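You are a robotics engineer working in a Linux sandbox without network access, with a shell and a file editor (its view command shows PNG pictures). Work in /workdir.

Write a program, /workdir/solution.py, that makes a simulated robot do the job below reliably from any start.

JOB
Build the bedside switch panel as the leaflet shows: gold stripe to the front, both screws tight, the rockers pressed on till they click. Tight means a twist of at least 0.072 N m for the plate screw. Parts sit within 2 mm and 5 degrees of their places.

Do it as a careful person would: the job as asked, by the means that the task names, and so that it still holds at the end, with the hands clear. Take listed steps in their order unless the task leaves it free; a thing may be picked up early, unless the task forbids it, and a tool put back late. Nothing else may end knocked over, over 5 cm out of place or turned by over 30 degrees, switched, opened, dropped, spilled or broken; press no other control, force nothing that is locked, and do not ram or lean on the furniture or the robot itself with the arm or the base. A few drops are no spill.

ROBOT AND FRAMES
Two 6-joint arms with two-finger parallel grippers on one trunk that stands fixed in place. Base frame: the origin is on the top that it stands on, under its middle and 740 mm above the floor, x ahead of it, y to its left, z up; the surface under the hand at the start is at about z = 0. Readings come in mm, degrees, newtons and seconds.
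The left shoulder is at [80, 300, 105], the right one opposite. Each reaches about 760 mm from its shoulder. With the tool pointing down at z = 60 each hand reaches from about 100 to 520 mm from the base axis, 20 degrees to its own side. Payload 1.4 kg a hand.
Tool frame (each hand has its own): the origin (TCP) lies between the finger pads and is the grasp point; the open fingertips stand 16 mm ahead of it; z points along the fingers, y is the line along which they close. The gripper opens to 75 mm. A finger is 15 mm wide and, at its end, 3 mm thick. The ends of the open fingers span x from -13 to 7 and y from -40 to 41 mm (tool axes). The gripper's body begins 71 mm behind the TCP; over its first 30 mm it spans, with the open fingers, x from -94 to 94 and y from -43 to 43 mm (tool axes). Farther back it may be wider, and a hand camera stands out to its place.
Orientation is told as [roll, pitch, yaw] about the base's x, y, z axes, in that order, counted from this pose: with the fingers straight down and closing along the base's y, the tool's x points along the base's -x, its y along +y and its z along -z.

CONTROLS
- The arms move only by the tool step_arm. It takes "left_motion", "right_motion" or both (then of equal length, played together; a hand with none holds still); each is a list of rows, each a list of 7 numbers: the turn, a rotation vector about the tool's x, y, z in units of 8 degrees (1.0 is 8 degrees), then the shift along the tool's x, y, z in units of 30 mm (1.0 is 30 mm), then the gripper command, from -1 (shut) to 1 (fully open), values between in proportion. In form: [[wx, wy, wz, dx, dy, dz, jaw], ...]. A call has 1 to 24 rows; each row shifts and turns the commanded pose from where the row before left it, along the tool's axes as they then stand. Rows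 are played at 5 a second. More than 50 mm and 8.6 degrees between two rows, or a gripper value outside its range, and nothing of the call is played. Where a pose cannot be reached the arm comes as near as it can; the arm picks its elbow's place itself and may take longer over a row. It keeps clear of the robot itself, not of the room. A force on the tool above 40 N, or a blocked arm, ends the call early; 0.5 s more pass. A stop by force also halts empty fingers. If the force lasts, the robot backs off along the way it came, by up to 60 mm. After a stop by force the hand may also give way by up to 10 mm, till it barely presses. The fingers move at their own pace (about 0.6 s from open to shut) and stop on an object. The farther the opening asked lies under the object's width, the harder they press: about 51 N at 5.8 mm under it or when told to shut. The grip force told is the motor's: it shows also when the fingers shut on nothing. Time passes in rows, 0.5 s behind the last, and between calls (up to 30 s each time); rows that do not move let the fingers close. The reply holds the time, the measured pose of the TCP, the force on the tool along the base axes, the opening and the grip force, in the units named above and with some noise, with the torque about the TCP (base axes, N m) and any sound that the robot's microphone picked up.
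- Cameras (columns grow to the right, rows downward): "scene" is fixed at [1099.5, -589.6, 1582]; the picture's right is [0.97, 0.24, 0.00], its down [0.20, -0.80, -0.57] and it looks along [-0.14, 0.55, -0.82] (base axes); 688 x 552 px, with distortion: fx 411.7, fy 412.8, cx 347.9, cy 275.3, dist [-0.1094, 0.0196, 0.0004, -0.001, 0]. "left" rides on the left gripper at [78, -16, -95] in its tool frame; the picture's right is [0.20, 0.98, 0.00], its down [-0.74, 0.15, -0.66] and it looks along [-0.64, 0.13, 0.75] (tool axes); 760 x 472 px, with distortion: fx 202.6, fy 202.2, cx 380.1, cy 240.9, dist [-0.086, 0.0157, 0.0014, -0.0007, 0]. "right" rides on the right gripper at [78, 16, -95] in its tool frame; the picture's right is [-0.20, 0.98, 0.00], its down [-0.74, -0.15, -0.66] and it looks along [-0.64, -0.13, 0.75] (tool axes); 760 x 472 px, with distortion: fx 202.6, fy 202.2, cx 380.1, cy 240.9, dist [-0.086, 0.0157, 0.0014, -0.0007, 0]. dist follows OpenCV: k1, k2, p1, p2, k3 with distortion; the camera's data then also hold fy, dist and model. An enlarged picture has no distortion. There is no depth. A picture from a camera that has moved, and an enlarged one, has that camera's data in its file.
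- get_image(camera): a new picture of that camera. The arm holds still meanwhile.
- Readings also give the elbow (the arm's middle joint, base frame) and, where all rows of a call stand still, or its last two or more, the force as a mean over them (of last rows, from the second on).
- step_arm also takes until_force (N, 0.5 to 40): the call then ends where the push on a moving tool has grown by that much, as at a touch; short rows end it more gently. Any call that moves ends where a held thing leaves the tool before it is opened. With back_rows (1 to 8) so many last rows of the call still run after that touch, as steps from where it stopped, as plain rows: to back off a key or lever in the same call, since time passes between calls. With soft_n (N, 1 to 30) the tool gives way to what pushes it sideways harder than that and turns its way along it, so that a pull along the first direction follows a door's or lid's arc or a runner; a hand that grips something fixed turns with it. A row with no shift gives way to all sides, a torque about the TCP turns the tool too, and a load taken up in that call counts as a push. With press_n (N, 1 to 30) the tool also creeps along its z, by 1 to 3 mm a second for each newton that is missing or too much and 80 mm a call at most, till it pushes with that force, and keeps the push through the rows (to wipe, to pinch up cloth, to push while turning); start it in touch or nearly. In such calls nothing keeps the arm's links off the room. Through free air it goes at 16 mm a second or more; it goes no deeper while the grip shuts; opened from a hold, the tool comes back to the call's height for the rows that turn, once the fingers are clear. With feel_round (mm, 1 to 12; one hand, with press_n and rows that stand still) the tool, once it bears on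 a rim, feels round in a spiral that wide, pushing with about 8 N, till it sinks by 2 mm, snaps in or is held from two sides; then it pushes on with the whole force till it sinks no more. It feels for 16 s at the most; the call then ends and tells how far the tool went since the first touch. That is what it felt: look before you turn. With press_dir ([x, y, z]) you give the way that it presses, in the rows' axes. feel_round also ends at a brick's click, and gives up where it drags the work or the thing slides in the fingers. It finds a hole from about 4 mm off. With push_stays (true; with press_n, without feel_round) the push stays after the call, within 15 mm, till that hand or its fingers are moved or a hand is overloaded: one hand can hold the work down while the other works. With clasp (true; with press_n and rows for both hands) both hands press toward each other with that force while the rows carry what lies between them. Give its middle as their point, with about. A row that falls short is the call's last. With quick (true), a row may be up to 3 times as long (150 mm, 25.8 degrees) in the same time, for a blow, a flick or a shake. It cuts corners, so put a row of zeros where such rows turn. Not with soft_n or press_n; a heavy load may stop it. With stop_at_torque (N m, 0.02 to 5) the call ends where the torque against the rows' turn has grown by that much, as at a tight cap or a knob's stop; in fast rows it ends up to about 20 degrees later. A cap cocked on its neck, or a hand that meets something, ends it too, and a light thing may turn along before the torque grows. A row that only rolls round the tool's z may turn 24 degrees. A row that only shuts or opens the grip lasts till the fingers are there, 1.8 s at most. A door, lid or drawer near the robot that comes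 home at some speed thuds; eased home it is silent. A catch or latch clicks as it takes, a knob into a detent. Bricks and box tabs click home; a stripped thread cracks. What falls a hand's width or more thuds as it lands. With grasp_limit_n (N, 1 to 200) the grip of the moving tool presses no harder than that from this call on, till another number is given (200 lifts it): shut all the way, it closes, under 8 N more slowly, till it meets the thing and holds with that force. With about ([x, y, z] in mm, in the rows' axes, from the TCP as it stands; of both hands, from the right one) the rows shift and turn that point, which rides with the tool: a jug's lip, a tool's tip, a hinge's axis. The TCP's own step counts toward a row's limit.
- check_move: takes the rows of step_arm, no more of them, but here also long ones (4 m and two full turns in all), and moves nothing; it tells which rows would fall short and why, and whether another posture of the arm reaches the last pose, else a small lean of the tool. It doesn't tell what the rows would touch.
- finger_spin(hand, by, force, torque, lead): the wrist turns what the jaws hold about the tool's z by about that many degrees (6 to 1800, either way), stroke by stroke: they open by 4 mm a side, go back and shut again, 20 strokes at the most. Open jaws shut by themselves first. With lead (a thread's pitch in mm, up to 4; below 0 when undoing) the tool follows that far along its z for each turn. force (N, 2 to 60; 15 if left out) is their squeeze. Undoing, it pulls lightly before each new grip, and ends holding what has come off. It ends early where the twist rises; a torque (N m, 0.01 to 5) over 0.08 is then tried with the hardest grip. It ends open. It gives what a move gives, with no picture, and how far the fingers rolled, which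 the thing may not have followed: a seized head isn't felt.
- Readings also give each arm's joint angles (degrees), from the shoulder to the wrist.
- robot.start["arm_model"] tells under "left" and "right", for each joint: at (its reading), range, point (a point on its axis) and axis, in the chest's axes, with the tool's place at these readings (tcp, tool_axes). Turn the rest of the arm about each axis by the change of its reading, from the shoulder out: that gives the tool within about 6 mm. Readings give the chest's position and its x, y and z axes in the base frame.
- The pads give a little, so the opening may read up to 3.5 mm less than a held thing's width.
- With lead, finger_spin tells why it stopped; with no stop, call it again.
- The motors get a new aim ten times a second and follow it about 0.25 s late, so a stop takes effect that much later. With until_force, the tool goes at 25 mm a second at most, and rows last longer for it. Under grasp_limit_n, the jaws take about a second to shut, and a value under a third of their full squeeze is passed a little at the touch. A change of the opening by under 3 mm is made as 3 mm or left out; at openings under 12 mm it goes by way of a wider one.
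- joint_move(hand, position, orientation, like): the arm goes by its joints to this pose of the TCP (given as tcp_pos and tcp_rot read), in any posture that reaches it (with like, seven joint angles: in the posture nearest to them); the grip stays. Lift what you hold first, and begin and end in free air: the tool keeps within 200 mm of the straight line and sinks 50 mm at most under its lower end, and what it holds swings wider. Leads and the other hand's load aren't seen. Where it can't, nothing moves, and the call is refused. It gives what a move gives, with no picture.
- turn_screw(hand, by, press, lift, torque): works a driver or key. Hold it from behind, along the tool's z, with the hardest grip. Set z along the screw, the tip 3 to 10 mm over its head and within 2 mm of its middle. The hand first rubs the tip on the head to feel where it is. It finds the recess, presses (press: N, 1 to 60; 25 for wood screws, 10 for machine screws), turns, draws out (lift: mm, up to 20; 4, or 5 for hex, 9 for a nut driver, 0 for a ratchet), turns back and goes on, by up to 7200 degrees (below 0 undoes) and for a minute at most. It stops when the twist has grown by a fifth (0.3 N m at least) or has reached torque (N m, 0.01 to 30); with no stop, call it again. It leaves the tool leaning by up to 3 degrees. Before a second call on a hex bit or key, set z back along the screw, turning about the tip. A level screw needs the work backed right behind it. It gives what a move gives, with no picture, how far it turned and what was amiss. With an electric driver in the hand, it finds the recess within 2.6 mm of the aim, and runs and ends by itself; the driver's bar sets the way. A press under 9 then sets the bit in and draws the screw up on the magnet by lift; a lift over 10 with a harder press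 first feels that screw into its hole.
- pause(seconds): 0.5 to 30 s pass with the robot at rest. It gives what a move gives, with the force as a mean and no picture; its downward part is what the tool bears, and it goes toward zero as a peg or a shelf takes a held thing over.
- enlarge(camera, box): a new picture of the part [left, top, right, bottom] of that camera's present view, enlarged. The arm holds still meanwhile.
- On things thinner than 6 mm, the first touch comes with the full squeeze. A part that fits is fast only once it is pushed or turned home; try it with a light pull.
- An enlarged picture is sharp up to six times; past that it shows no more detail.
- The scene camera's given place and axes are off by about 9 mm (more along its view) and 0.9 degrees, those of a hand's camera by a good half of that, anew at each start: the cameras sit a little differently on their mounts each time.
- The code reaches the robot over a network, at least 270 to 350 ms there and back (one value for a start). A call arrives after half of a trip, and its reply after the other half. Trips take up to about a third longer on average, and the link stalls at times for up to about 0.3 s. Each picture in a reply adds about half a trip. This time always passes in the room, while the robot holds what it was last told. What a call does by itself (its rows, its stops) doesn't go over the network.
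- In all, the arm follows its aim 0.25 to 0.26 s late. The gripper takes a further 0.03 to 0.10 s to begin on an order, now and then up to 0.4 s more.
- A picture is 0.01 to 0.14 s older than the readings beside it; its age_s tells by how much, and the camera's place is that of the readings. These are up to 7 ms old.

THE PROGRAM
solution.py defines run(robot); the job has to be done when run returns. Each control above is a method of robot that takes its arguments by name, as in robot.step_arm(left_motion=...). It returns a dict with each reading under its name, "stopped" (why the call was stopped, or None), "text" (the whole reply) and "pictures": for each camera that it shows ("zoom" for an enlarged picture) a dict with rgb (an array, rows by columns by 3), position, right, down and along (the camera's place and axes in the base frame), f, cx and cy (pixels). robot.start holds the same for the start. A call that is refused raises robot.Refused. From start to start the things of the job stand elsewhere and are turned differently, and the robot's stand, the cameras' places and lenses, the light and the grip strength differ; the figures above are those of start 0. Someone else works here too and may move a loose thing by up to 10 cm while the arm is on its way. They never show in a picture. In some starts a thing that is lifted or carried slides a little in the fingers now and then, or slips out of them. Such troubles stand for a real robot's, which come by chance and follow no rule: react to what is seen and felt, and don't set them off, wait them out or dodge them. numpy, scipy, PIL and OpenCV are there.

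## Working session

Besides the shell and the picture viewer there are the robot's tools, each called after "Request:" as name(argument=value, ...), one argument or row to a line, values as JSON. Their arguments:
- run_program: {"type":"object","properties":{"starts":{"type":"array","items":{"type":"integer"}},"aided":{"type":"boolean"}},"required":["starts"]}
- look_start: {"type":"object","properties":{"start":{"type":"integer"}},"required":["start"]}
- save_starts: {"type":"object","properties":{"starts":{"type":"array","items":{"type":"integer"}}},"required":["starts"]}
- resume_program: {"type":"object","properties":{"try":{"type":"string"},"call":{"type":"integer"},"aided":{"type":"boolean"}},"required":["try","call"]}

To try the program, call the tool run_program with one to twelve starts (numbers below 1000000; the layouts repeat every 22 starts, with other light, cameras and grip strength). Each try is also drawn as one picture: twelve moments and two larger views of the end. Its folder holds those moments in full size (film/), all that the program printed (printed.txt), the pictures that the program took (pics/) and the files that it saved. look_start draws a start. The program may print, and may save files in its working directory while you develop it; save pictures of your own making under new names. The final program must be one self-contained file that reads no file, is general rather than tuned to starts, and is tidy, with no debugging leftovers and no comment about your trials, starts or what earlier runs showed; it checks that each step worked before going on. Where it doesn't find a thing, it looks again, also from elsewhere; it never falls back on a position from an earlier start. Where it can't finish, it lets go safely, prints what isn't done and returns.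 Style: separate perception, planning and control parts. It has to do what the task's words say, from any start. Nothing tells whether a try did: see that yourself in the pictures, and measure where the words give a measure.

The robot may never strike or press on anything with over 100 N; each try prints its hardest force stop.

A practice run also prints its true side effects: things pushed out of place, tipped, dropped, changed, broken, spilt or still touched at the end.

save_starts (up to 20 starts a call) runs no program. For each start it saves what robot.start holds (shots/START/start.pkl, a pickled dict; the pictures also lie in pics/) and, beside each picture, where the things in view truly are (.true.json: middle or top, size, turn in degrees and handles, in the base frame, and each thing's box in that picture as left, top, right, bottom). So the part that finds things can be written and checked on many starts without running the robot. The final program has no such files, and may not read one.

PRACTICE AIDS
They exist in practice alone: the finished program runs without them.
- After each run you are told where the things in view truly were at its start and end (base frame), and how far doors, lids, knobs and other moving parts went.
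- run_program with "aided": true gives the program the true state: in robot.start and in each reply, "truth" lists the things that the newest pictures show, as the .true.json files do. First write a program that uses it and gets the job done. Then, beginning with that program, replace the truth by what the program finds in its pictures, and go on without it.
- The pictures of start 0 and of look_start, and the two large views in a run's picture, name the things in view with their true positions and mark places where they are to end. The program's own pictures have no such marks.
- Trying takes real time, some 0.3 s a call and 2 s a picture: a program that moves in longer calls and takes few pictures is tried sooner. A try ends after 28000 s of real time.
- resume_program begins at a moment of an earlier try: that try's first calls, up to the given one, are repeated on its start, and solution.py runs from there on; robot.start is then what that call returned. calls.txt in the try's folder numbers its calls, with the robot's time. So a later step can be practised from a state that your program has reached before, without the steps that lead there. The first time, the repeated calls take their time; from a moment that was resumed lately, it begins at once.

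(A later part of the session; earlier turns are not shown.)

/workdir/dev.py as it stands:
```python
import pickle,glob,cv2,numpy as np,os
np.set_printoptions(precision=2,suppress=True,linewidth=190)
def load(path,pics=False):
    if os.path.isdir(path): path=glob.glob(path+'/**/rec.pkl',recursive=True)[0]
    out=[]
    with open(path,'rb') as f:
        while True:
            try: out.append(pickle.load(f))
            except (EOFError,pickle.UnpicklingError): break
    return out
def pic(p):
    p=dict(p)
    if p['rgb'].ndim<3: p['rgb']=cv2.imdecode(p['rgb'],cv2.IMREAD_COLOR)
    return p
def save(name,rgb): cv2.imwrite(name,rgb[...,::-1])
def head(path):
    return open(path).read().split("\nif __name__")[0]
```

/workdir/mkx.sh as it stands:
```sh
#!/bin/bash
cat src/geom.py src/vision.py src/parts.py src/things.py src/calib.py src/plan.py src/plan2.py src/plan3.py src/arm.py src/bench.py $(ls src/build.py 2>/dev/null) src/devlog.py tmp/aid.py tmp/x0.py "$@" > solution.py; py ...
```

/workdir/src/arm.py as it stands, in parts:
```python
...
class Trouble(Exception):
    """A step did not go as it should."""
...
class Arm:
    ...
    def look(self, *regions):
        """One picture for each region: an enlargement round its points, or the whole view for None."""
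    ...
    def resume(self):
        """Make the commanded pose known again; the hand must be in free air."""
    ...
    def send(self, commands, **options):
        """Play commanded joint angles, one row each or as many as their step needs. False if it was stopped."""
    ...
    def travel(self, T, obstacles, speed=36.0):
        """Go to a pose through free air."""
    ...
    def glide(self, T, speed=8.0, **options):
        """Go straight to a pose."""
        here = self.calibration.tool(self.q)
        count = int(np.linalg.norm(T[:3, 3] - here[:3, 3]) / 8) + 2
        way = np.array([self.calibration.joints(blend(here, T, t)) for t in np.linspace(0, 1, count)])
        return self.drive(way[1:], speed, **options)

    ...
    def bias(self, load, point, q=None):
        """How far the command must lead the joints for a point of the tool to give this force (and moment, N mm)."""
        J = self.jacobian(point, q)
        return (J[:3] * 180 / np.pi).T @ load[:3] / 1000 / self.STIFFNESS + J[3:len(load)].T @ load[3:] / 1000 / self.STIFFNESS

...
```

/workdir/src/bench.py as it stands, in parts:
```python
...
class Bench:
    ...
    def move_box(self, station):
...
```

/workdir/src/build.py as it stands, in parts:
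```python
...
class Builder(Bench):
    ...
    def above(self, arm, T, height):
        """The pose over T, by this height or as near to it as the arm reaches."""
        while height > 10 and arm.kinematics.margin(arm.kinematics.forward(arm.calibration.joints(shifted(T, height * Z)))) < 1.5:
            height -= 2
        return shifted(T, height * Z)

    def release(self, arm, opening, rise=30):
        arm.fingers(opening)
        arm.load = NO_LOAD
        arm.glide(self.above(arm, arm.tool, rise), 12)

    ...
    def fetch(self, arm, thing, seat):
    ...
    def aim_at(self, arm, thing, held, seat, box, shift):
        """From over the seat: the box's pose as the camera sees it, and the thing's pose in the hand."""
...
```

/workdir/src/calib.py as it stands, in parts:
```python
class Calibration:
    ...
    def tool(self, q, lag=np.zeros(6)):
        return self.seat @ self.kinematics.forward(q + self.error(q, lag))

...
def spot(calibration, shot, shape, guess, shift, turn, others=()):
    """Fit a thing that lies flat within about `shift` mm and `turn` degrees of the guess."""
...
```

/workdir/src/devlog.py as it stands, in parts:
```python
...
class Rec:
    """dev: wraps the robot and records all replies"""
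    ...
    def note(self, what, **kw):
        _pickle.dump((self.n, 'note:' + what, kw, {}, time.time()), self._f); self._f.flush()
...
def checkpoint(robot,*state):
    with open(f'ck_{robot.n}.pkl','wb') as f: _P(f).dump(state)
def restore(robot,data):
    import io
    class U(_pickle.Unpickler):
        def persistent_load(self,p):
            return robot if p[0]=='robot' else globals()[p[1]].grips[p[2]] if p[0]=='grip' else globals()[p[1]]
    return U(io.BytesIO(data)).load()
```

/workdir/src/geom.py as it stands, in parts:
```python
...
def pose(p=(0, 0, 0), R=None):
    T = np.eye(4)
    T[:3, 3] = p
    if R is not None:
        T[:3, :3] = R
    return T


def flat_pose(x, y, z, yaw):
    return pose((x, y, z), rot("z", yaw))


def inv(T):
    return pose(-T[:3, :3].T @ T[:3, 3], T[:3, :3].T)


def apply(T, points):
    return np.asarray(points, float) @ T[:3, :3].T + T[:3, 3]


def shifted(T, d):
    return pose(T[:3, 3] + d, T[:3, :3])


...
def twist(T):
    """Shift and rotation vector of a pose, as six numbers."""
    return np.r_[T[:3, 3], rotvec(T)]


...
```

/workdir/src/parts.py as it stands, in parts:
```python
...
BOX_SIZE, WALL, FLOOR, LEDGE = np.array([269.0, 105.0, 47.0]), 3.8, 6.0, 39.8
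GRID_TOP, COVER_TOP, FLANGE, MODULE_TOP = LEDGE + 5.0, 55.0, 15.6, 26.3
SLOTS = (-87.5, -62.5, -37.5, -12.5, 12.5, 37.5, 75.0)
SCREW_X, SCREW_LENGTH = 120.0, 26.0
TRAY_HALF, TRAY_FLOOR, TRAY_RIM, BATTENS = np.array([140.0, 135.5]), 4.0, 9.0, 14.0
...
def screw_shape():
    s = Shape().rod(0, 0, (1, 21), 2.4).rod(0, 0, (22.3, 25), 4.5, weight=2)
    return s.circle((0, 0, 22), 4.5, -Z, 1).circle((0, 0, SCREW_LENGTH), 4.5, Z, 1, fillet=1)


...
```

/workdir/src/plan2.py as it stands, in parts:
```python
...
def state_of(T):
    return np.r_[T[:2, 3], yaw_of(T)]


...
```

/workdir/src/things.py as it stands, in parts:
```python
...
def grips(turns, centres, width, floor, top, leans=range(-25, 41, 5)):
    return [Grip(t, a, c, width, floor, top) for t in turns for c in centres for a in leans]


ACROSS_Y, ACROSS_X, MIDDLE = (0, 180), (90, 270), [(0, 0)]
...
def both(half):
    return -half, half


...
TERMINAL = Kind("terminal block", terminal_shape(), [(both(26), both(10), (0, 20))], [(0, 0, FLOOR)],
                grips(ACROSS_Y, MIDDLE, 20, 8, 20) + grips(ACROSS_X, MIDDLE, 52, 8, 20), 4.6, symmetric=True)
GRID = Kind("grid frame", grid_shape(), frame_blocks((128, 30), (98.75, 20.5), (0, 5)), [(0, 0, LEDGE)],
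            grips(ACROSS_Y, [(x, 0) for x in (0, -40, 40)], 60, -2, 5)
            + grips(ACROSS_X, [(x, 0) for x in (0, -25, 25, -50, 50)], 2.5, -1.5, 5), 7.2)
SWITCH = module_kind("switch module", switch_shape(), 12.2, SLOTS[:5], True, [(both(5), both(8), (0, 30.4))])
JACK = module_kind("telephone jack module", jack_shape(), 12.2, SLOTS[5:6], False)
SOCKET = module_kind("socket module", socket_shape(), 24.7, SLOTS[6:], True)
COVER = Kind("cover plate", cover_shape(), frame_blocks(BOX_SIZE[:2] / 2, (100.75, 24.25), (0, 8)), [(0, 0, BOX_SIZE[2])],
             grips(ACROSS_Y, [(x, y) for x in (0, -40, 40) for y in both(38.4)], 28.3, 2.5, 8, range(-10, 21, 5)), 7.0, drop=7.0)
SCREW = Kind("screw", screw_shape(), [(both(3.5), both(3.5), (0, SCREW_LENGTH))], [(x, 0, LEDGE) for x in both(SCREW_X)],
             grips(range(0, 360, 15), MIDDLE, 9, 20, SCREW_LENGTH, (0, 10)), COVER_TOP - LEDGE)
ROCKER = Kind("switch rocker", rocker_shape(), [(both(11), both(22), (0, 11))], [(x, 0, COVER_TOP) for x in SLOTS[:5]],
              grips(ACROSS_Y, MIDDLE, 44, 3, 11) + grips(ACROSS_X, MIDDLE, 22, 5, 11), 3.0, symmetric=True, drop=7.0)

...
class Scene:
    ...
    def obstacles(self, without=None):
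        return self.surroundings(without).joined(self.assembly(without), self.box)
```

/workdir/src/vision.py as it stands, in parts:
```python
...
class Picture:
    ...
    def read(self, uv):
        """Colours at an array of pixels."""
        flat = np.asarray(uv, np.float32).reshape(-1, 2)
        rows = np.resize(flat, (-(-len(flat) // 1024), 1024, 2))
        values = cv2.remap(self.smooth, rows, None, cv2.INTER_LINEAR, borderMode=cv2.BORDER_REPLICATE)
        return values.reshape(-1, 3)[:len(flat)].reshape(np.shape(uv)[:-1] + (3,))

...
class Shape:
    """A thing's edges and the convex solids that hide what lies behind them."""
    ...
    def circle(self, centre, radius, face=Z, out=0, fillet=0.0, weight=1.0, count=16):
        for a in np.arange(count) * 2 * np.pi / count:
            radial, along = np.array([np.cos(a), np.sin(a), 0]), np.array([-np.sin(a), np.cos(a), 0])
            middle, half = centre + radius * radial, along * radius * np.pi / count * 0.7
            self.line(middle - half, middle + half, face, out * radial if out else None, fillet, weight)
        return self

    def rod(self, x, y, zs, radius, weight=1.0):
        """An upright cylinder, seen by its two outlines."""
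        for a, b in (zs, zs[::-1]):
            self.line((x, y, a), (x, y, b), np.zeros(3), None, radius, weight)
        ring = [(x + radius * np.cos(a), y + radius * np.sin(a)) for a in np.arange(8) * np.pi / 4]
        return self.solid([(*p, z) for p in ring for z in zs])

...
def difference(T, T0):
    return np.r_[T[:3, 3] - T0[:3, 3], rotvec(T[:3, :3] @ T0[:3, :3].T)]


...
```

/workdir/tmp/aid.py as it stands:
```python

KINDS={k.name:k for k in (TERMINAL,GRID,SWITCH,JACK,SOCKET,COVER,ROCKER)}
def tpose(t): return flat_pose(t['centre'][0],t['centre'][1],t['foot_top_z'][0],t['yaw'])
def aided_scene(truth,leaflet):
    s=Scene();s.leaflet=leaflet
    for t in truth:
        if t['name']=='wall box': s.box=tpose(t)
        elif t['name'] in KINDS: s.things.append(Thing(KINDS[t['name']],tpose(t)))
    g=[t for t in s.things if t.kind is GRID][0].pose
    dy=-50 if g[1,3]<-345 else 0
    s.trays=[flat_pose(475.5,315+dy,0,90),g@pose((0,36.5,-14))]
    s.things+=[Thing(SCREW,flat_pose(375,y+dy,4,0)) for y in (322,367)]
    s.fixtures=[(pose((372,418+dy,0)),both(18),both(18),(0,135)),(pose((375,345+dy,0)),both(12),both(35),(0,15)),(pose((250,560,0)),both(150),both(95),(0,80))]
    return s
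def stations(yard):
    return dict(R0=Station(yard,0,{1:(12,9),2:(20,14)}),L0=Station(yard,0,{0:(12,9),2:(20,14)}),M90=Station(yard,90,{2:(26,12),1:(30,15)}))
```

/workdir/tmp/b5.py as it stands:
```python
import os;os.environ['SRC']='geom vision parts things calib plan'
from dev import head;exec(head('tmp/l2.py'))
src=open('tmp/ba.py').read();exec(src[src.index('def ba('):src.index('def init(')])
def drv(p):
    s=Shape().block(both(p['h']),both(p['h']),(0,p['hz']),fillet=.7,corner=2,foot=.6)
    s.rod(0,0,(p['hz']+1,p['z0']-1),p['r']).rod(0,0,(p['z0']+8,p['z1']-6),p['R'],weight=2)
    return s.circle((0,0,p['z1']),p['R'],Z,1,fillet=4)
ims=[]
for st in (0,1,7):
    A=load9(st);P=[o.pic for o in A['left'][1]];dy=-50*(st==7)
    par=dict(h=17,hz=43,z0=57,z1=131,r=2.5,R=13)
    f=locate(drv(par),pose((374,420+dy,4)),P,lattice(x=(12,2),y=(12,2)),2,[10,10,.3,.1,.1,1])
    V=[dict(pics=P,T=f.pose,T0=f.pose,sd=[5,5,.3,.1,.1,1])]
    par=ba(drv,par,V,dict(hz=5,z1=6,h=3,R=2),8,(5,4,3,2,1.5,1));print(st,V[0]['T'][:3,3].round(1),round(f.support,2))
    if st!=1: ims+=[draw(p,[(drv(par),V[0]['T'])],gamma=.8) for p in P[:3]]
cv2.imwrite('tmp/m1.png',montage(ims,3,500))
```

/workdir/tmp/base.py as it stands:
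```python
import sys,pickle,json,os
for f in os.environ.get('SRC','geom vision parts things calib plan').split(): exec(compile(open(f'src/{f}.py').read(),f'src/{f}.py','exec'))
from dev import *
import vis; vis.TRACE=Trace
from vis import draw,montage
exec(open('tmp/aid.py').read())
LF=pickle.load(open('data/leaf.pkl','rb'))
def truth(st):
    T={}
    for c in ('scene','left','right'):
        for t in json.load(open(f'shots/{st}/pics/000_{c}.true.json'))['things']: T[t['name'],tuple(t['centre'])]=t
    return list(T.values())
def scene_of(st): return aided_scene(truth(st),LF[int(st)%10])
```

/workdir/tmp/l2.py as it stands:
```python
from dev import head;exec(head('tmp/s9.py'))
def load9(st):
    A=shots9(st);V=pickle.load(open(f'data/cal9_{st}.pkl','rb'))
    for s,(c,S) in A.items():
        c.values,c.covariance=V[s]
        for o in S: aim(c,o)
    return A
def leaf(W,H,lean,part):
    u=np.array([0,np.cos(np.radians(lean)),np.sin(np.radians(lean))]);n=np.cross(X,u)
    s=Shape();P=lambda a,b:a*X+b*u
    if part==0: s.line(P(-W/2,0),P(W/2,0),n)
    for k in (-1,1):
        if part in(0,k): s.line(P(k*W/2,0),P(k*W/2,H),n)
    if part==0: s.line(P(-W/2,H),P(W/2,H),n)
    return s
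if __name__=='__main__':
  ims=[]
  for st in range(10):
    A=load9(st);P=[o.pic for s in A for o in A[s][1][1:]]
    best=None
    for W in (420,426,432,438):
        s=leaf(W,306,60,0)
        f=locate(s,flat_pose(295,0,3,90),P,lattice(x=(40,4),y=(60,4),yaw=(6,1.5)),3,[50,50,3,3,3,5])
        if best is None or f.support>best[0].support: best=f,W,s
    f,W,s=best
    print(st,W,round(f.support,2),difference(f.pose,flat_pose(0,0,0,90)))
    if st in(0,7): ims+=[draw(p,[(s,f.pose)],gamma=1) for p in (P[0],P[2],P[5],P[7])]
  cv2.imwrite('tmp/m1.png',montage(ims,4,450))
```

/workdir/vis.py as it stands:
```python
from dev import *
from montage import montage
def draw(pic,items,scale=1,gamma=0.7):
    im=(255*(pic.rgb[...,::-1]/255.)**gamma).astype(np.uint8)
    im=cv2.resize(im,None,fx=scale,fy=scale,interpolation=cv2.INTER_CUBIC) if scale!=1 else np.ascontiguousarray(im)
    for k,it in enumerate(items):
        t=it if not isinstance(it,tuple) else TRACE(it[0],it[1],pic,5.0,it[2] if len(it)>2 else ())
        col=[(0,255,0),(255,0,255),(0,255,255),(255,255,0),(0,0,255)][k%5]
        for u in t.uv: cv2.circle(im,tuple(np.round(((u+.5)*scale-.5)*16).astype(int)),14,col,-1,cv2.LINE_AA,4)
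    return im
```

View /workdir/tmp/m1.png

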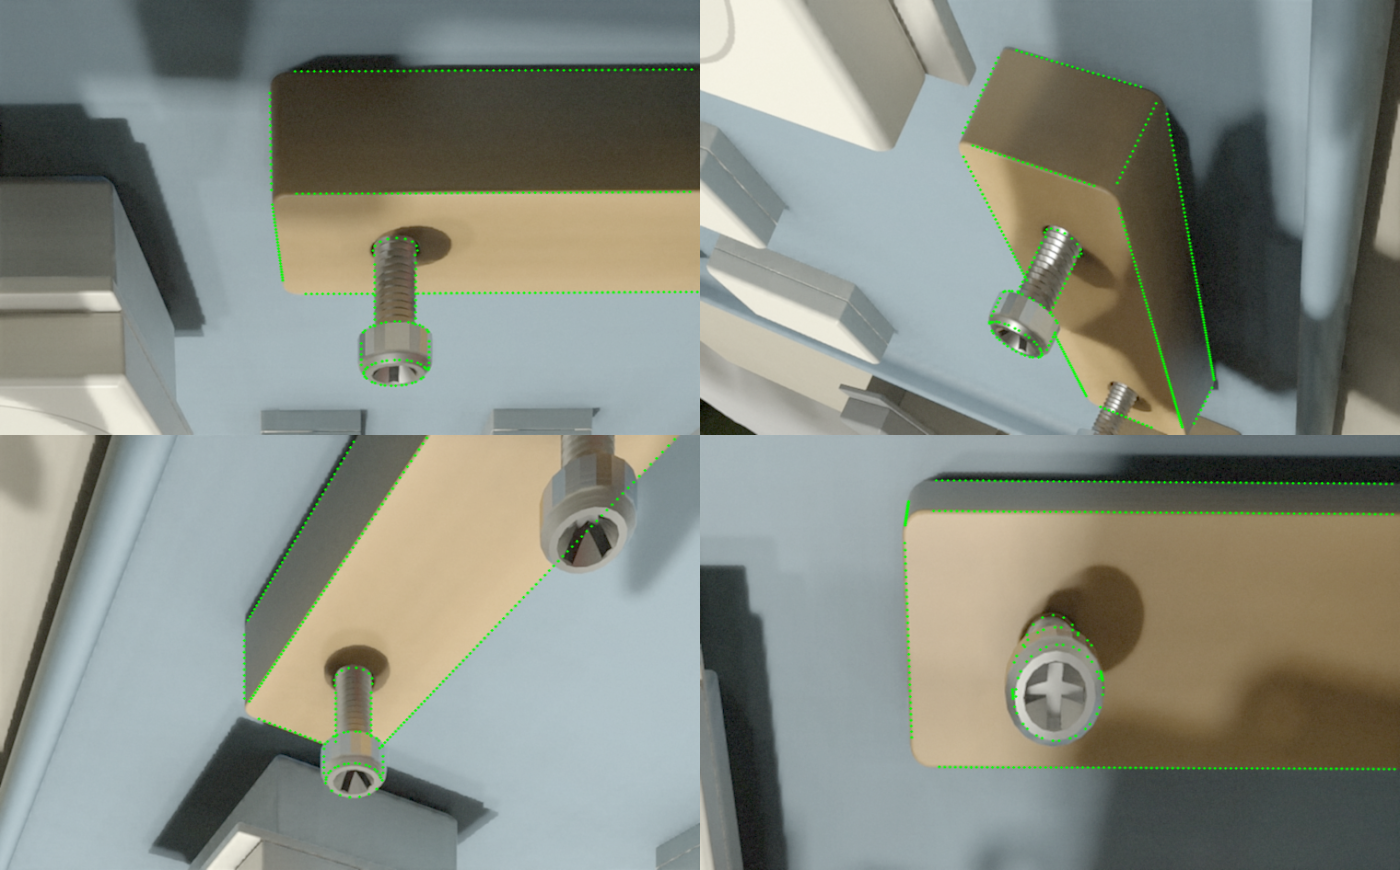

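```bash
cd /workdir; sed -i 's/^ims=\[\]/both=lambda h:(-h,h)\nims=[]/' tmp/b5.py; ./py tmp/b5.py
```

```text
h=14.92(0.43) hz=43.13(2.66) z0=57.00(1.50) z1=130.52(1.57) r=1.93(0.88) R=13.05(0.21)
0 [372.  422.7   4. ] 0.61
h=16.92(0.43) hz=40.67(2.92) z0=57.00(1.50) z1=129.35(1.76) r=2.24(0.99) R=13.30(0.23)
1 [374.1 424.3   4.1] 0.64
h=16.60(0.22) hz=43.98(1.60) z0=57.00(1.50) z1=134.87(0.91) r=2.50(1.50) R=13.14(0.14)
7 [370.2 369.8   4. ] 0.54
```

```bash
cd /workdir; python3 - <<'EOF'
s=open('src/parts.py').read()
s=s.replace("""    s = Shape().rod(0, 0, (1, 21), 2.4).rod(0, 0, (22.3, 25), 4.5, weight=2)
    return s.circle((0, 0, 22), 4.5, -Z, 1).circle((0, 0, SCREW_LENGTH), 4.5, Z, 1, fillet=1)""",
"""    s = Shape().rod(0, 0, (12, SHANK - 1), 2.45).rod(0, 0, (2, 12), 2.45).rod(0, 0, (SHANK + 0.3, SCREW_LENGTH - 1), HEAD, weight=2)
    return s.circle((0, 0, SHANK), HEAD, -Z, 1).circle((0, 0, SCREW_LENGTH), HEAD, Z, 1, fillet=1)""")
s=s.replace("SCREW_X, SCREW_LENGTH = 120.0, 26.0","SCREW_X, SCREW_LENGTH, SHANK, HEAD = 120.0, 26.1, 21.5, 4.15")
open('src/parts.py','w').write(s)
s=open('src/things.py').read()
s=s.replace("grips(range(0, 360, 15), MIDDLE, 9, 20, SCREW_LENGTH, (0, 10)), COVER_TOP - LEDGE)","grips(range(0, 360, 15), MIDDLE, 2 * HEAD, 20, SCREW_LENGTH, (0,)), COVER_TOP - LEDGE)")
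s=s.replace("(x, 0, COVER_TOP) for x in SLOTS[:5]]","(x, 0, GRID_TOP - FLANGE + MODULE_TOP) for x in SLOTS[:5]]").replace("3.0, symmetric=True, drop=7.0","4.2, symmetric=True, drop=2.0")
s=s.replace("grips(ACROSS_Y, MIDDLE, 20, 8, 20) + grips(ACROSS_X, MIDDLE, 52, 8, 20)","grips(ACROSS_Y, MIDDLE, 20, 11, 20) + grips(ACROSS_X, MIDDLE, 52, 11, 20)")
open('src/things.py','w').write(s)
s=open('tmp/aid.py').read()
s=s.replace("flat_pose(375,y+dy,4,0)) for y in (322,367)","flat_pose(375,y+dy,4,0)) for y in (326,368)")
s=s.replace("(pose((372,418+dy,0)),both(18),both(18),(0,135)),(pose((375,345+dy,0)),both(12),both(35),(0,15))","(pose((372,422+dy,0)),both(17),both(17),(0,47)),(pose((372,422+dy,0)),both(12),both(12),(0,137)),(pose((375,347+dy,0)),both(11),both(35),(0,16))")
s=s.replace("{1:(12,9),2:(20,14)}","{1:(7,6),2:(14,10)}")
open('tmp/aid.py','w').write(s)
s=open('src/build.py').read()
s+='''
    def press(self, arm, force, point, steps=3):
        """Bear down with a point of the tool, and let go again."""
        base, lead = arm.command, arm.bias(-force * Z, point)
        arm.send([base + lead * t for t in (*np.linspace(0, 1, steps + 1)[1:], 1, 1)])
        heard, lowest = arm.text, arm.tool
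        if arm.in_step:
            arm.send([base + lead / 2, base, base])
        return heard, lowest

    def insert(self, arm, thing, placing, held):
        """Lower a held thing into its seat; returns the box's pose as the arm sees it."""
        kind, seat, box = thing.kind, placing.seat, self.scene.box

        def over(height):
            return shifted(box @ seat @ inv(held), height * Z)

        def offset(tool):
            return twist(inv(box @ seat) @ tool @ held)

        arm.travel(self.above(arm, over(kind.entry), 18), self.scene.obstacles(thing))
        box, held = self.aim_at(arm, thing, held, seat, box, 6)
        for attempt in range(4):
            arm.glide(over(kind.entry + 4), 6)
            box, held = self.aim_at(arm, thing, held, seat, box, 1.5)
            log = [offset(arm.tool)]
            arm.glide(over(placing.short - 1), 4)
            log.append(offset(arm.tool))
            if offset(arm.tool)[2] > placing.short + 1.5:
                self.press(arm, 6.0, held[:3, 3])
                log.append(offset(arm.tool))
            self.robot.note('insert', kind=kind.name, log=np.array(log), short=placing.short)
            if offset(arm.tool)[2] < placing.short + min(0.6 * kind.entry, 4):
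                return box, held
            arm.glide(over(kind.entry + 12), 6)
        raise Trouble(f"the {kind.name} does not go in")
'''
open('src/build.py','w').write(s)
EOF
cat > tmp/x5.py <<'EOF'
def resumed(robot,path):
    st=restore(robot,open(path,'rb').read());return st
def check(b,arm,thing,box):
    kind=thing.kind;T=box@thing.seat
    shot=arm.look(None if kind in(GRID,COVER) else apply(T,kind.corners*1.5))
    f=spot(arm.calibration,shot,kind.shape,T,2,3)
    b.robot.note('check',kind=kind.name,guess=T,fit=f.pose,support=f.support,amount=f.amount,camera=shot.camera,tool=arm.tool,width=arm.width)
def fit_part(b,arm,kind,i,extra=None):
    sc=b.scene
    thing=min([t for t in sc.things if t.kind is kind and t.seat is None],key=lambda t:t.pose[1,3])
    placing,held=b.fetch(arm,thing,kind.seats[i])
    box,held=b.insert(arm,thing,placing,held)
    if extra: extra(box,held)
    thing.seat=placing.seat;b.release(arm,placing.grip.width+(4 if placing.short else 8))
    check(b,arm,thing,box);checkpoint(b.robot,b);print(kind.name,i,'done at',b.robot.n)
def heard(t): return [l for l in t.split('\n') if not l.startswith(('left','right','chest','time'))]
EOF
cat > tmp/x6.py <<'EOF'
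def run(robot):
    robot=Rec(robot);b,=resumed(robot,'/workdir/runs/015_start0/ck_129.pkl');ST=stations(b.yard);sc=b.scene
    fresh=aided_scene([dict(name='grid frame',centre=(519,-310),foot_top_z=(14,),yaw=91)],None);sc.fixtures=fresh.fixtures
    for t in sc.things:
        if t.kind is SWITCH and t.seat is not None: t.seat=shifted(t.seat,1.9*Z)
        if t.kind is SCREW: t.pose=shifted(t.pose,(1,3,0))
    try:
        for i in range(2,5): fit_part(b,b.left,SWITCH,i)
        fit_part(b,b.left,JACK,0,lambda box,held:print(heard(b.press(b.left,25,held[:3,3],6)[0])))
        fit_part(b,b.left,SOCKET,0)
        b.move_box(ST['M90']);checkpoint(robot,b)
        fit_part(b,b.right,COVER,0)
    except Trouble as e: print(e)
EOF
./mkx.sh tmp/x5.py tmp/x6.py
```

```text
(no output)
```

Request:
resume_program(
  try="015_start0",
  call=129,
  aided=true,
)

```text
start 0: the program ran to its end; ended at 501 s after 124 calls; force stops 0; side effects: panel jack is still touched; picture: runs/017_start0/film.png
truly, at the start (base frame, mm): wall box middle [473.0, -3.0, 24.0], turned -49.0 degrees; grid frame middle [519.0, -310.0, 17.0], turned 91.0 degrees; switch module middle [563.0, 211.0, 19.0], turned 90.0 degrees; switch module middle [563.0, 263.0, 19.0], turned 90.0 degrees; cover plate middle [407.0, -312.0, 18.0], turned 91.0 degrees; switch module middle [478.0, 486.0, 15.0], turned -157.0 degrees; switch module middle [563.0, 367.0, 19.0], turned 90.0 degrees; switch module middle [563.0, 419.0, 19.0], turned 90.0 degrees; terminal block middle [584.0, -309.0, 14.0], turned 91.0 degrees; telephone jack module middle [400.0, 207.0, 17.0], turned 90.0 degrees; socket module middle [400.0, 270.0, 17.0], turned 90.0 degrees; switch rocker middle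 [487.0, 211.0, 10.0], turned 90.0 degrees; switch rocker middle [487.0, 419.0, 10.0], turned 90.0 degrees; switch rocker middle [487.0, 263.0, 10.0], turned 90.0 degrees; switch rocker middle [487.0, 315.0, 10.0], turned 90.0 degrees; switch rocker middle [487.0, 367.0, 10.0], turned 90.0 degrees
truly, at the end (base frame, mm): wall box middle [449.0, 106.0, 24.0], turned -1.0 degrees; grid frame middle [448.0, 105.0, 43.0], turned -1.0 degrees; switch module middle [360.0, 107.0, 44.0], turned -1.0 degrees; switch module middle [385.0, 106.0, 44.0], turned -1.0 degrees; cover plate middle [407.0, -312.0, 18.0], turned 91.0 degrees; switch module middle [461.0, 105.0, 44.0], turned -1.0 degrees; switch module middle [411.0, 106.0, 44.0], turned -2.0 degrees; switch module middle [435.0, 105.0, 44.0], turned -2.0 degrees; terminal block middle [449.0, 105.0, 16.0], turned 179.0 degrees; telephone jack module middle [485.0, 107.0, 69.0], turned -2.0 degrees; socket module middle [400.0, 270.0, 17.0], turned 90.0 degrees; switch rocker middle [487.0, 211.0, 10.0], turned 90.0 degrees; switch rocker middle [487.0, 419.0, 10.0], turned 90.0 degrees; switch rocker middle [487.0, 263.0, 10.0], turned 90.0 degrees; switch rocker middle [487.0, 315.0, 10.0], turned 90.0 degrees; switch rocker middle [487.0, 367.0, 10.0], turned 90.0 degrees
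switch module 2 done at 29
switch module 3 done at 60
switch module 4 done at 78
the telephone jack module does not go in
```

```bash
cd /workdir; cat > tmp/a1.py <<'EOF'
import sys,os
os.environ['SRC']='geom vision parts things calib plan plan2 plan3'
exec(open('tmp/base.py').read())
L=load(sys.argv[1]);lo=int(sys.argv[2]) if len(sys.argv)>2 else 0;hi=int(sys.argv[3]) if len(sys.argv)>3 else 99999
only=sys.argv[4].split(',') if len(sys.argv)>4 else None
f=lambda v:' '.join(f'{x:.1f}' for x in v)
for n,name,kw,r,w in L:
    if not lo<=n<=hi: continue
    if name.startswith('note:'):
        name=name[5:]
        if only and name not in only: continue
        if 'fit' in kw and 'guess' in kw: print(n,name,kw.get('kind','')[:10],'|',f(difference(kw['fit'],kw['guess'])),'| sup',round(kw['support'],2),round(kw['amount']))
        elif name=='choice': print(n,name,kw['kind'],f(kw['grip'][:2]),kw['grip'][2],kw['grip'][3],kw['first'],kw['staging'] is not None and state_of(kw['staging']).round())
        elif name=='insert': print(n,name,kw['short'],' > '.join(f(v if i==0 else v[:3]) for i,v in enumerate(kw['log'])))
        elif name not in('push','drag'): print(n,name,{k:(np.round(v,1).tolist() if isinstance(v,(np.ndarray,float)) else v) for k,v in kw.items()})
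    elif 'text' in r and n:
        t=[l for l in r['text'].split('\n') if not l.startswith(('left','right','chest','time','truth')) and l.strip()]
        if t and name not in('enlarge','get_image'): print(n,name,' / '.join(t)[:300])
EOF
./py tmp/a1.py runs/017_start0
```

```text
0 choice switch module 90.0 -5.0 [0. 0.] 7.0 (270, 20) [285. 330.   0.]
2 sight switch mod | 2.1 -0.5 -1.3 0.1 0.4 -0.6 | sup 0.56 228
8 held switch mod | -0.7 0.1 -0.4 -1.8 0.4 -0.5 | sup 0.62 233
15 sight switch mod | -2.7 -0.1 -1.4 -0.6 0.0 0.0 | sup 0.59 216
21 held switch mod | -0.6 -0.9 0.3 -0.7 0.7 0.3 | sup 0.64 183
23 held switch mod | 0.1 0.2 0.2 0.6 -0.1 -0.4 | sup 0.7 171
23 seat switch mod | -0.6 -0.5 -0.2 0.3 -0.1 -0.3 | sup 0.62 1379
25 held switch mod | 0.1 -0.5 -0.0 -1.1 -0.1 0.0 | sup 0.7 177
25 seat switch mod | -0.2 0.1 0.0 0.0 0.2 0.1 | sup 0.61 1334
26 insert 7.0 -0.1 0.6 20.2 -1.0 -0.5 0.3 > 0.8 0.1 8.1
29 check switch mod | 0.2 0.3 -0.9 -0.4 0.0 0.6 | sup 0.71 200
29 choice switch module 90.0 -5.0 [0. 0.] 7.0 (270, 25) [285. 330.  15.]
31 sight switch mod | 2.7 -0.4 -1.3 0.2 -0.0 -0.8 | sup 0.61 223
37 held switch mod | 0.7 -0.5 4.9 0.2 -0.4 -0.1 | sup 0.65 223
44 sight switch mod | -2.0 0.0 -0.1 -0.5 -0.1 -0.3 | sup 0.62 218
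50 held switch mod | -1.3 -0.5 0.5 -0.7 0.6 0.1 | sup 0.63 166
52 held switch mod | -0.2 -0.1 0.2 0.0 0.4 0.0 | sup 0.69 174
52 seat switch mod | -0.5 -0.4 -0.5 0.5 0.3 0.1 | sup 0.66 1315
54 held switch mod | 0.1 -0.2 -0.0 -0.5 -0.2 0.1 | sup 0.7 173
54 seat switch mod | -0.0 -0.1 0.1 -0.2 -0.2 -0.1 | sup 0.63 1264
57 insert 7.0 -0.5 1.5 19.7 -0.2 -0.0 0.5 > -0.3 1.9 15.2 > 0.4 -0.3 7.8
60 check switch mod | 0.3 0.0 -0.8 -0.5 0.0 0.1 | sup 0.72 203
60 choice switch module 90.0 -10.0 [0. 0.] 7.0 None False
63 sight switch mod | 2.8 -1.3 0.4 0.3 0.4 -0.0 | sup 0.6 215
69 held switch mod | 0.4 1.0 -1.0 0.9 -1.4 0.6 | sup 0.57 182
72 held switch mod | 0.1 -0.5 0.8 -0.7 -0.0 -0.2 | sup 0.58 159
72 seat switch mod | -1.0 -0.1 -0.5 0.8 0.4 -0.1 | sup 0.66 1232
74 held switch mod | -0.1 0.2 0.0 0.3 0.1 -0.0 | sup 0.57 163
74 seat switch mod | 0.3 0.1 -0.2 -0.1 -0.0 0.1 | sup 0.67 1080
75 insert 7.0 -0.6 1.5 19.2 0.3 0.3 0.4 > 0.2 -0.9 6.4
78 check switch mod | 0.1 -0.4 0.3 -0.2 0.1 0.6 | sup 0.69 169
78 choice telephone jack module 90.0 -10.0 [0. 0.] 7.0 (0, 0) [285. 330.   0.]
80 sight telephone  | -0.4 -1.0 -0.9 -0.5 -0.5 -0.8 | sup 0.55 470
86 held telephone  | -1.4 -1.3 0.5 -3.0 -0.5 -0.7 | sup 0.67 449
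92 sight telephone  | -1.8 -4.3 -0.0 -0.5 0.1 1.4 | sup 0.64 230
98 held telephone  | -1.9 -0.8 1.7 -2.7 1.1 0.8 | sup 0.67 210
100 held telephone  | 0.1 -0.6 0.6 -0.6 -0.1 -0.1 | sup 0.69 191
100 seat telephone  | -0.0 0.2 0.2 0.7 0.1 -0.4 | sup 0.63 1132
102 held telephone  | 0.3 -0.3 0.2 -0.4 -0.5 -0.2 | sup 0.64 191
102 seat telephone  | -0.8 0.1 -0.4 -0.4 -0.3 -0.0 | sup 0.6 1002
105 insert 7.0 -0.2 0.4 19.7 -0.0 -0.2 -0.0 > 0.6 -0.9 16.5 > 0.5 -1.7 16.9
108 held telephone  | 0.2 0.1 -0.0 0.3 -0.4 0.3 | sup 0.68 189
108 seat telephone  | 0.5 0.1 0.1 -0.0 -0.1 0.0 | sup 0.61 1045
111 insert 7.0 -1.0 1.7 19.7 0.4 -0.2 0.4 > -0.1 -0.3 16.5 > 0.1 -1.3 16.7
114 held telephone  | -0.3 0.1 -0.1 0.1 0.5 -0.1 | sup 0.65 175
114 seat telephone  | -0.2 -0.2 -0.2 0.3 0.3 -0.0 | sup 0.62 1051
117 insert 7.0 0.3 0.5 25.2 -0.3 -0.3 -0.3 > 0.8 0.4 16.1 > 1.2 -0.0 16.0
120 held telephone  | 0.1 0.0 0.1 0.2 -0.2 -0.3 | sup 0.65 191
120 seat telephone  | -0.1 0.0 0.1 -0.1 -0.0 0.0 | sup 0.61 1019
123 insert 7.0 0.6 0.6 21.4 0.2 -0.5 -0.2 > 0.7 -0.1 16.2 > 0.8 0.1 16.4
```

```bash
cd /workdir; ./py tmp/a2.py runs/017_start0 2 750 98 102 108 120
```

```text
(no output)
```

View /workdir/tmp/m1.png

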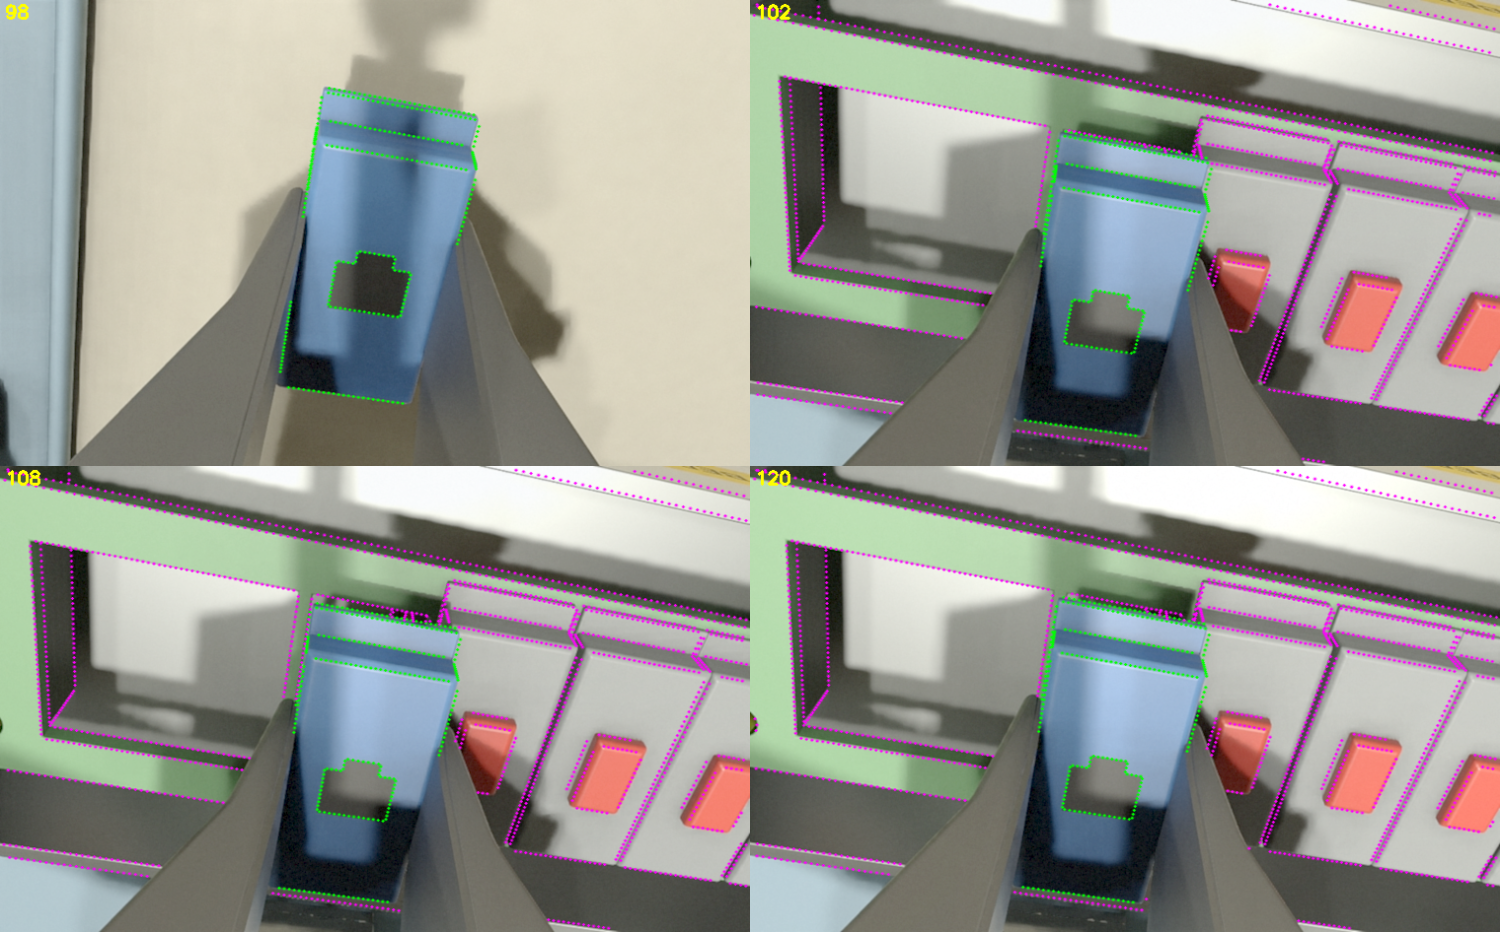

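```bash
cd /workdir; head -3 runs/017_start0/calls.txt | cut -c1-150; tail -2 runs/017_start0/calls.txt| cut -c1-150; ls runs/017_start0; cat > tmp/x6.py <<'EOF'
def feel(arm,force,width):
    d=(arm.tool[:3,:3].T@-Z).tolist()
    r=arm.robot.step_arm(**{arm.side+'_motion':[[0,0,0,0,0,0,-1]]*2},press_n=force,press_dir=d,feel_round=width);arm.note(r);arm.command=arm.q;arm.in_step=False
    return r
def run(robot):
    robot=Rec(robot);b,=resumed(robot,'/workdir/runs/017_start0/ck_78.pkl');sc=b.scene;arm=b.left;kind=JACK
    thing=[t for t in sc.things if t.kind is JACK][0]
    placing,held=b.fetch(arm,thing,kind.seats[0]);seat=placing.seat;box=sc.box
    over=lambda h,d=(0,0):box@seat@pose((*d,h))@inv(held)
    off=lambda:twist(inv(box@seat)@arm.tool@held).round(1)
    arm.travel(b.above(arm,over(kind.entry),18),sc.obstacles(thing));box,held=b.aim_at(arm,thing,held,seat,box,6)
    checkpoint(robot,b,thing,placing,held,box)
    for d,w in (((1,0),2),((0,2),3),((0,-2),3),((1.5,1.5),3),((-.5,0),2),((2,-2),4)):
        arm.glide(over(kind.entry+4,d),6);box,held=b.aim_at(arm,thing,held,seat,box,1.5)
        arm.glide(over(kind.entry-1,d),4);o1=off();t0=robot.pause(seconds=.5)['time_s']
        r=feel(arm,8,w);o2=off();arm.resume();o3=off()
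        print(d,w,o1[:3],o2,o3[:3],round(r['time_s']-t0),heard(r['text']))
        arm.glide(shifted(arm.tool,(kind.entry+10-o3[2])*Z),6)
EOF
./mkx.sh tmp/x5.py tmp/x6.py
```

```text
1 1.0 s joint_move
2 3.6 s step_arm
3 5.9 s step_arm
252 499.4 s step_arm
253 501.1 s step_arm
calls.txt
ck_29.pkl
ck_60.pkl
ck_78.pkl
film
film.png
pics
printed.txt
rec.pkl
solution.py
```

```bash
cd /workdir; sed -i "s/robot=Rec(robot);b,=resumed/robot=Rec(robot);robot.n=207;b,=resumed/" tmp/x6.py; ./mkx.sh tmp/x5.py tmp/x6.py
```

```text
(no output)
```

Request:
resume_program(
  try="017_start0",
  call=207,
  aided=true,
)

```text
start 0: the program crashed; ended at 419 s after 2 calls; force stops 1, the hardest at 40 N; side effects: panel tray b is still touched; panel driver is still touched; picture: runs/018_start0/film.png
truly, at the start (base frame, mm): wall box middle [473.0, -3.0, 24.0], turned -49.0 degrees; grid frame middle [519.0, -310.0, 17.0], turned 91.0 degrees; switch module middle [563.0, 211.0, 19.0], turned 90.0 degrees; switch module middle [563.0, 263.0, 19.0], turned 90.0 degrees; cover plate middle [407.0, -312.0, 18.0], turned 91.0 degrees; switch module middle [478.0, 486.0, 15.0], turned -157.0 degrees; switch module middle [563.0, 367.0, 19.0], turned 90.0 degrees; switch module middle [563.0, 419.0, 19.0], turned 90.0 degrees; terminal block middle [584.0, -309.0, 14.0], turned 91.0 degrees; telephone jack module middle [400.0, 207.0, 17.0], turned 90.0 degrees; socket module middle [400.0, 270.0, 17.0], turned 90.0 degrees; switch rocker middle [487.0, 211.0, 10.0], turned 90.0 degrees; switch rocker middle [487.0, 419.0, 10.0], turned 90.0 degrees; switch rocker middle [487.0, 263.0, 10.0], turned 90.0 degrees; switch rocker middle [487.0,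 315.0, 10.0], turned 90.0 degrees; switch rocker middle [487.0, 367.0, 10.0], turned 90.0 degrees
truly, at the end (base frame, mm): wall box middle [449.0, 106.0, 24.0], turned -1.0 degrees; grid frame middle [448.0, 105.0, 43.0], turned -1.0 degrees; switch module middle [360.0, 107.0, 44.0], turned -1.0 degrees; switch module middle [385.0, 106.0, 44.0], turned -1.0 degrees; cover plate middle [407.0, -312.0, 18.0], turned 91.0 degrees; switch module middle [478.0, 491.0, 15.0], turned -157.0 degrees; switch module middle [410.0, 106.0, 44.0], turned -1.0 degrees; switch module middle [449.0, 200.0, 22.0], turned -85.0 degrees; terminal block middle [449.0, 105.0, 16.0], turned 179.0 degrees; telephone jack module middle [398.0, 207.0, 18.0], turned 99.0 degrees; socket module middle [417.0, 248.0, 17.0], turned 101.0 degrees; switch rocker middle [482.0, 226.0, 10.0], turned 84.0 degrees; switch rocker middle [486.0, 431.0, 10.0], turned 89.0 degrees; switch rocker middle [483.0, 275.0, 10.0], turned 89.0 degrees; switch rocker middle [484.0, 327.0, 10.0], turned 89.0 degrees; switch rocker middle [485.0, 379.0, 10.0], turned 89.0 degrees
Traceback (most recent call last):
  File "solution.py", line 1887, in run
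    placing,held=b.fetch(arm,thing,kind.seats[0]);seat=placing.seat;box=sc.box
                 ~~~~~~~^^^^^^^^^^^^^^^^^^^^^^^^^
  File "solution.py", line 1725, in fetch
    self.set_down(arm, thing, self.pick(arm, thing, first), first, staging)
                              ~~~~~~~~~^^^^^^^^^^^^^^^^^^^
  File "solution.py", line 1682, in pick
    raise Trouble(f"the {thing.kind.name} is not where it was")
<run_path>.Trouble: the telephone jack module is not where it was
```

```bash
cd /workdir; paste <(cut -c1-40 runs/017_start0/calls.txt) <(cut -c1-60 runs/018_start0/calls.txt) | sed -n '1p;60p;128,131p;150,170p;200,209p'
```

```text
1 1.0 s joint_move	1 1.0 s joint_move
60 131.8 s get_image	60 131.8 s get_image
128 265.3 s step_arm	128 265.3 s step_arm
129 265.6 s enlarge	129 265.6 s enlarge
130 271.2 s step_arm	130 271.2 s step_arm
131 271.5 s enlarge	131 271.5 s enlarge
150 309.0 s enlarge	150 309.0 s enlarge
151 313.0 s step_arm	151 313.0 s step_arm
152 313.3 s enlarge	152 313.3 s enlarge
153 315.9 s step_arm	153 315.9 s step_arm
154 316.2 s enlarge	154 316.2 s enlarge
155 318.8 s step_arm	155 318.8 s step_arm
156 320.2 s step_arm	156 320.2 s step_arm
157 322.3 s step_arm	157 322.3 s step_arm
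158 322.6 s enlarge	158 322.6 s enlarge
159 328.1 s step_arm	159 328.1 s step_arm
160 328.4 s enlarge	160 328.4 s enlarge
161 330.8 s step_arm	161 330.8 s step_arm
162 332.6 s step_arm	162 332.6 s step_arm
163 334.4 s step_arm	163 334.4 s step_arm
164 335.7 s step_arm	164 335.7 s step_arm
165 338.0 s step_arm	165 338.0 s step_arm
166 338.3 s enlarge	166 338.3 s enlarge
167 344.2 s step_arm	167 344.2 s step_arm
168 346.2 s step_arm	168 346.2 s step_arm
169 347.7 s step_arm	169 347.7 s step_arm
170 349.8 s step_arm	170 349.8 s step_arm
200 409.4 s step_arm	200 405.5 s step_arm
201 409.8 s enlarge	201 405.9 s enlarge
202 412.3 s step_arm	202 408.4 s step_arm
203 412.7 s enlarge	203 408.8 s enlarge
204 415.1 s step_arm	204 411.2 s step_arm
205 416.6 s step_arm	205 412.7 s step_arm
206 418.6 s step_arm	206 414.7 s step_arm
207 418.9 s enlarge	207 415.0 s enlarge
208 422.6 s step_arm	208 418.6 s step_arm
209 422.9 s enlarge	209 418.9 s enlarge
```

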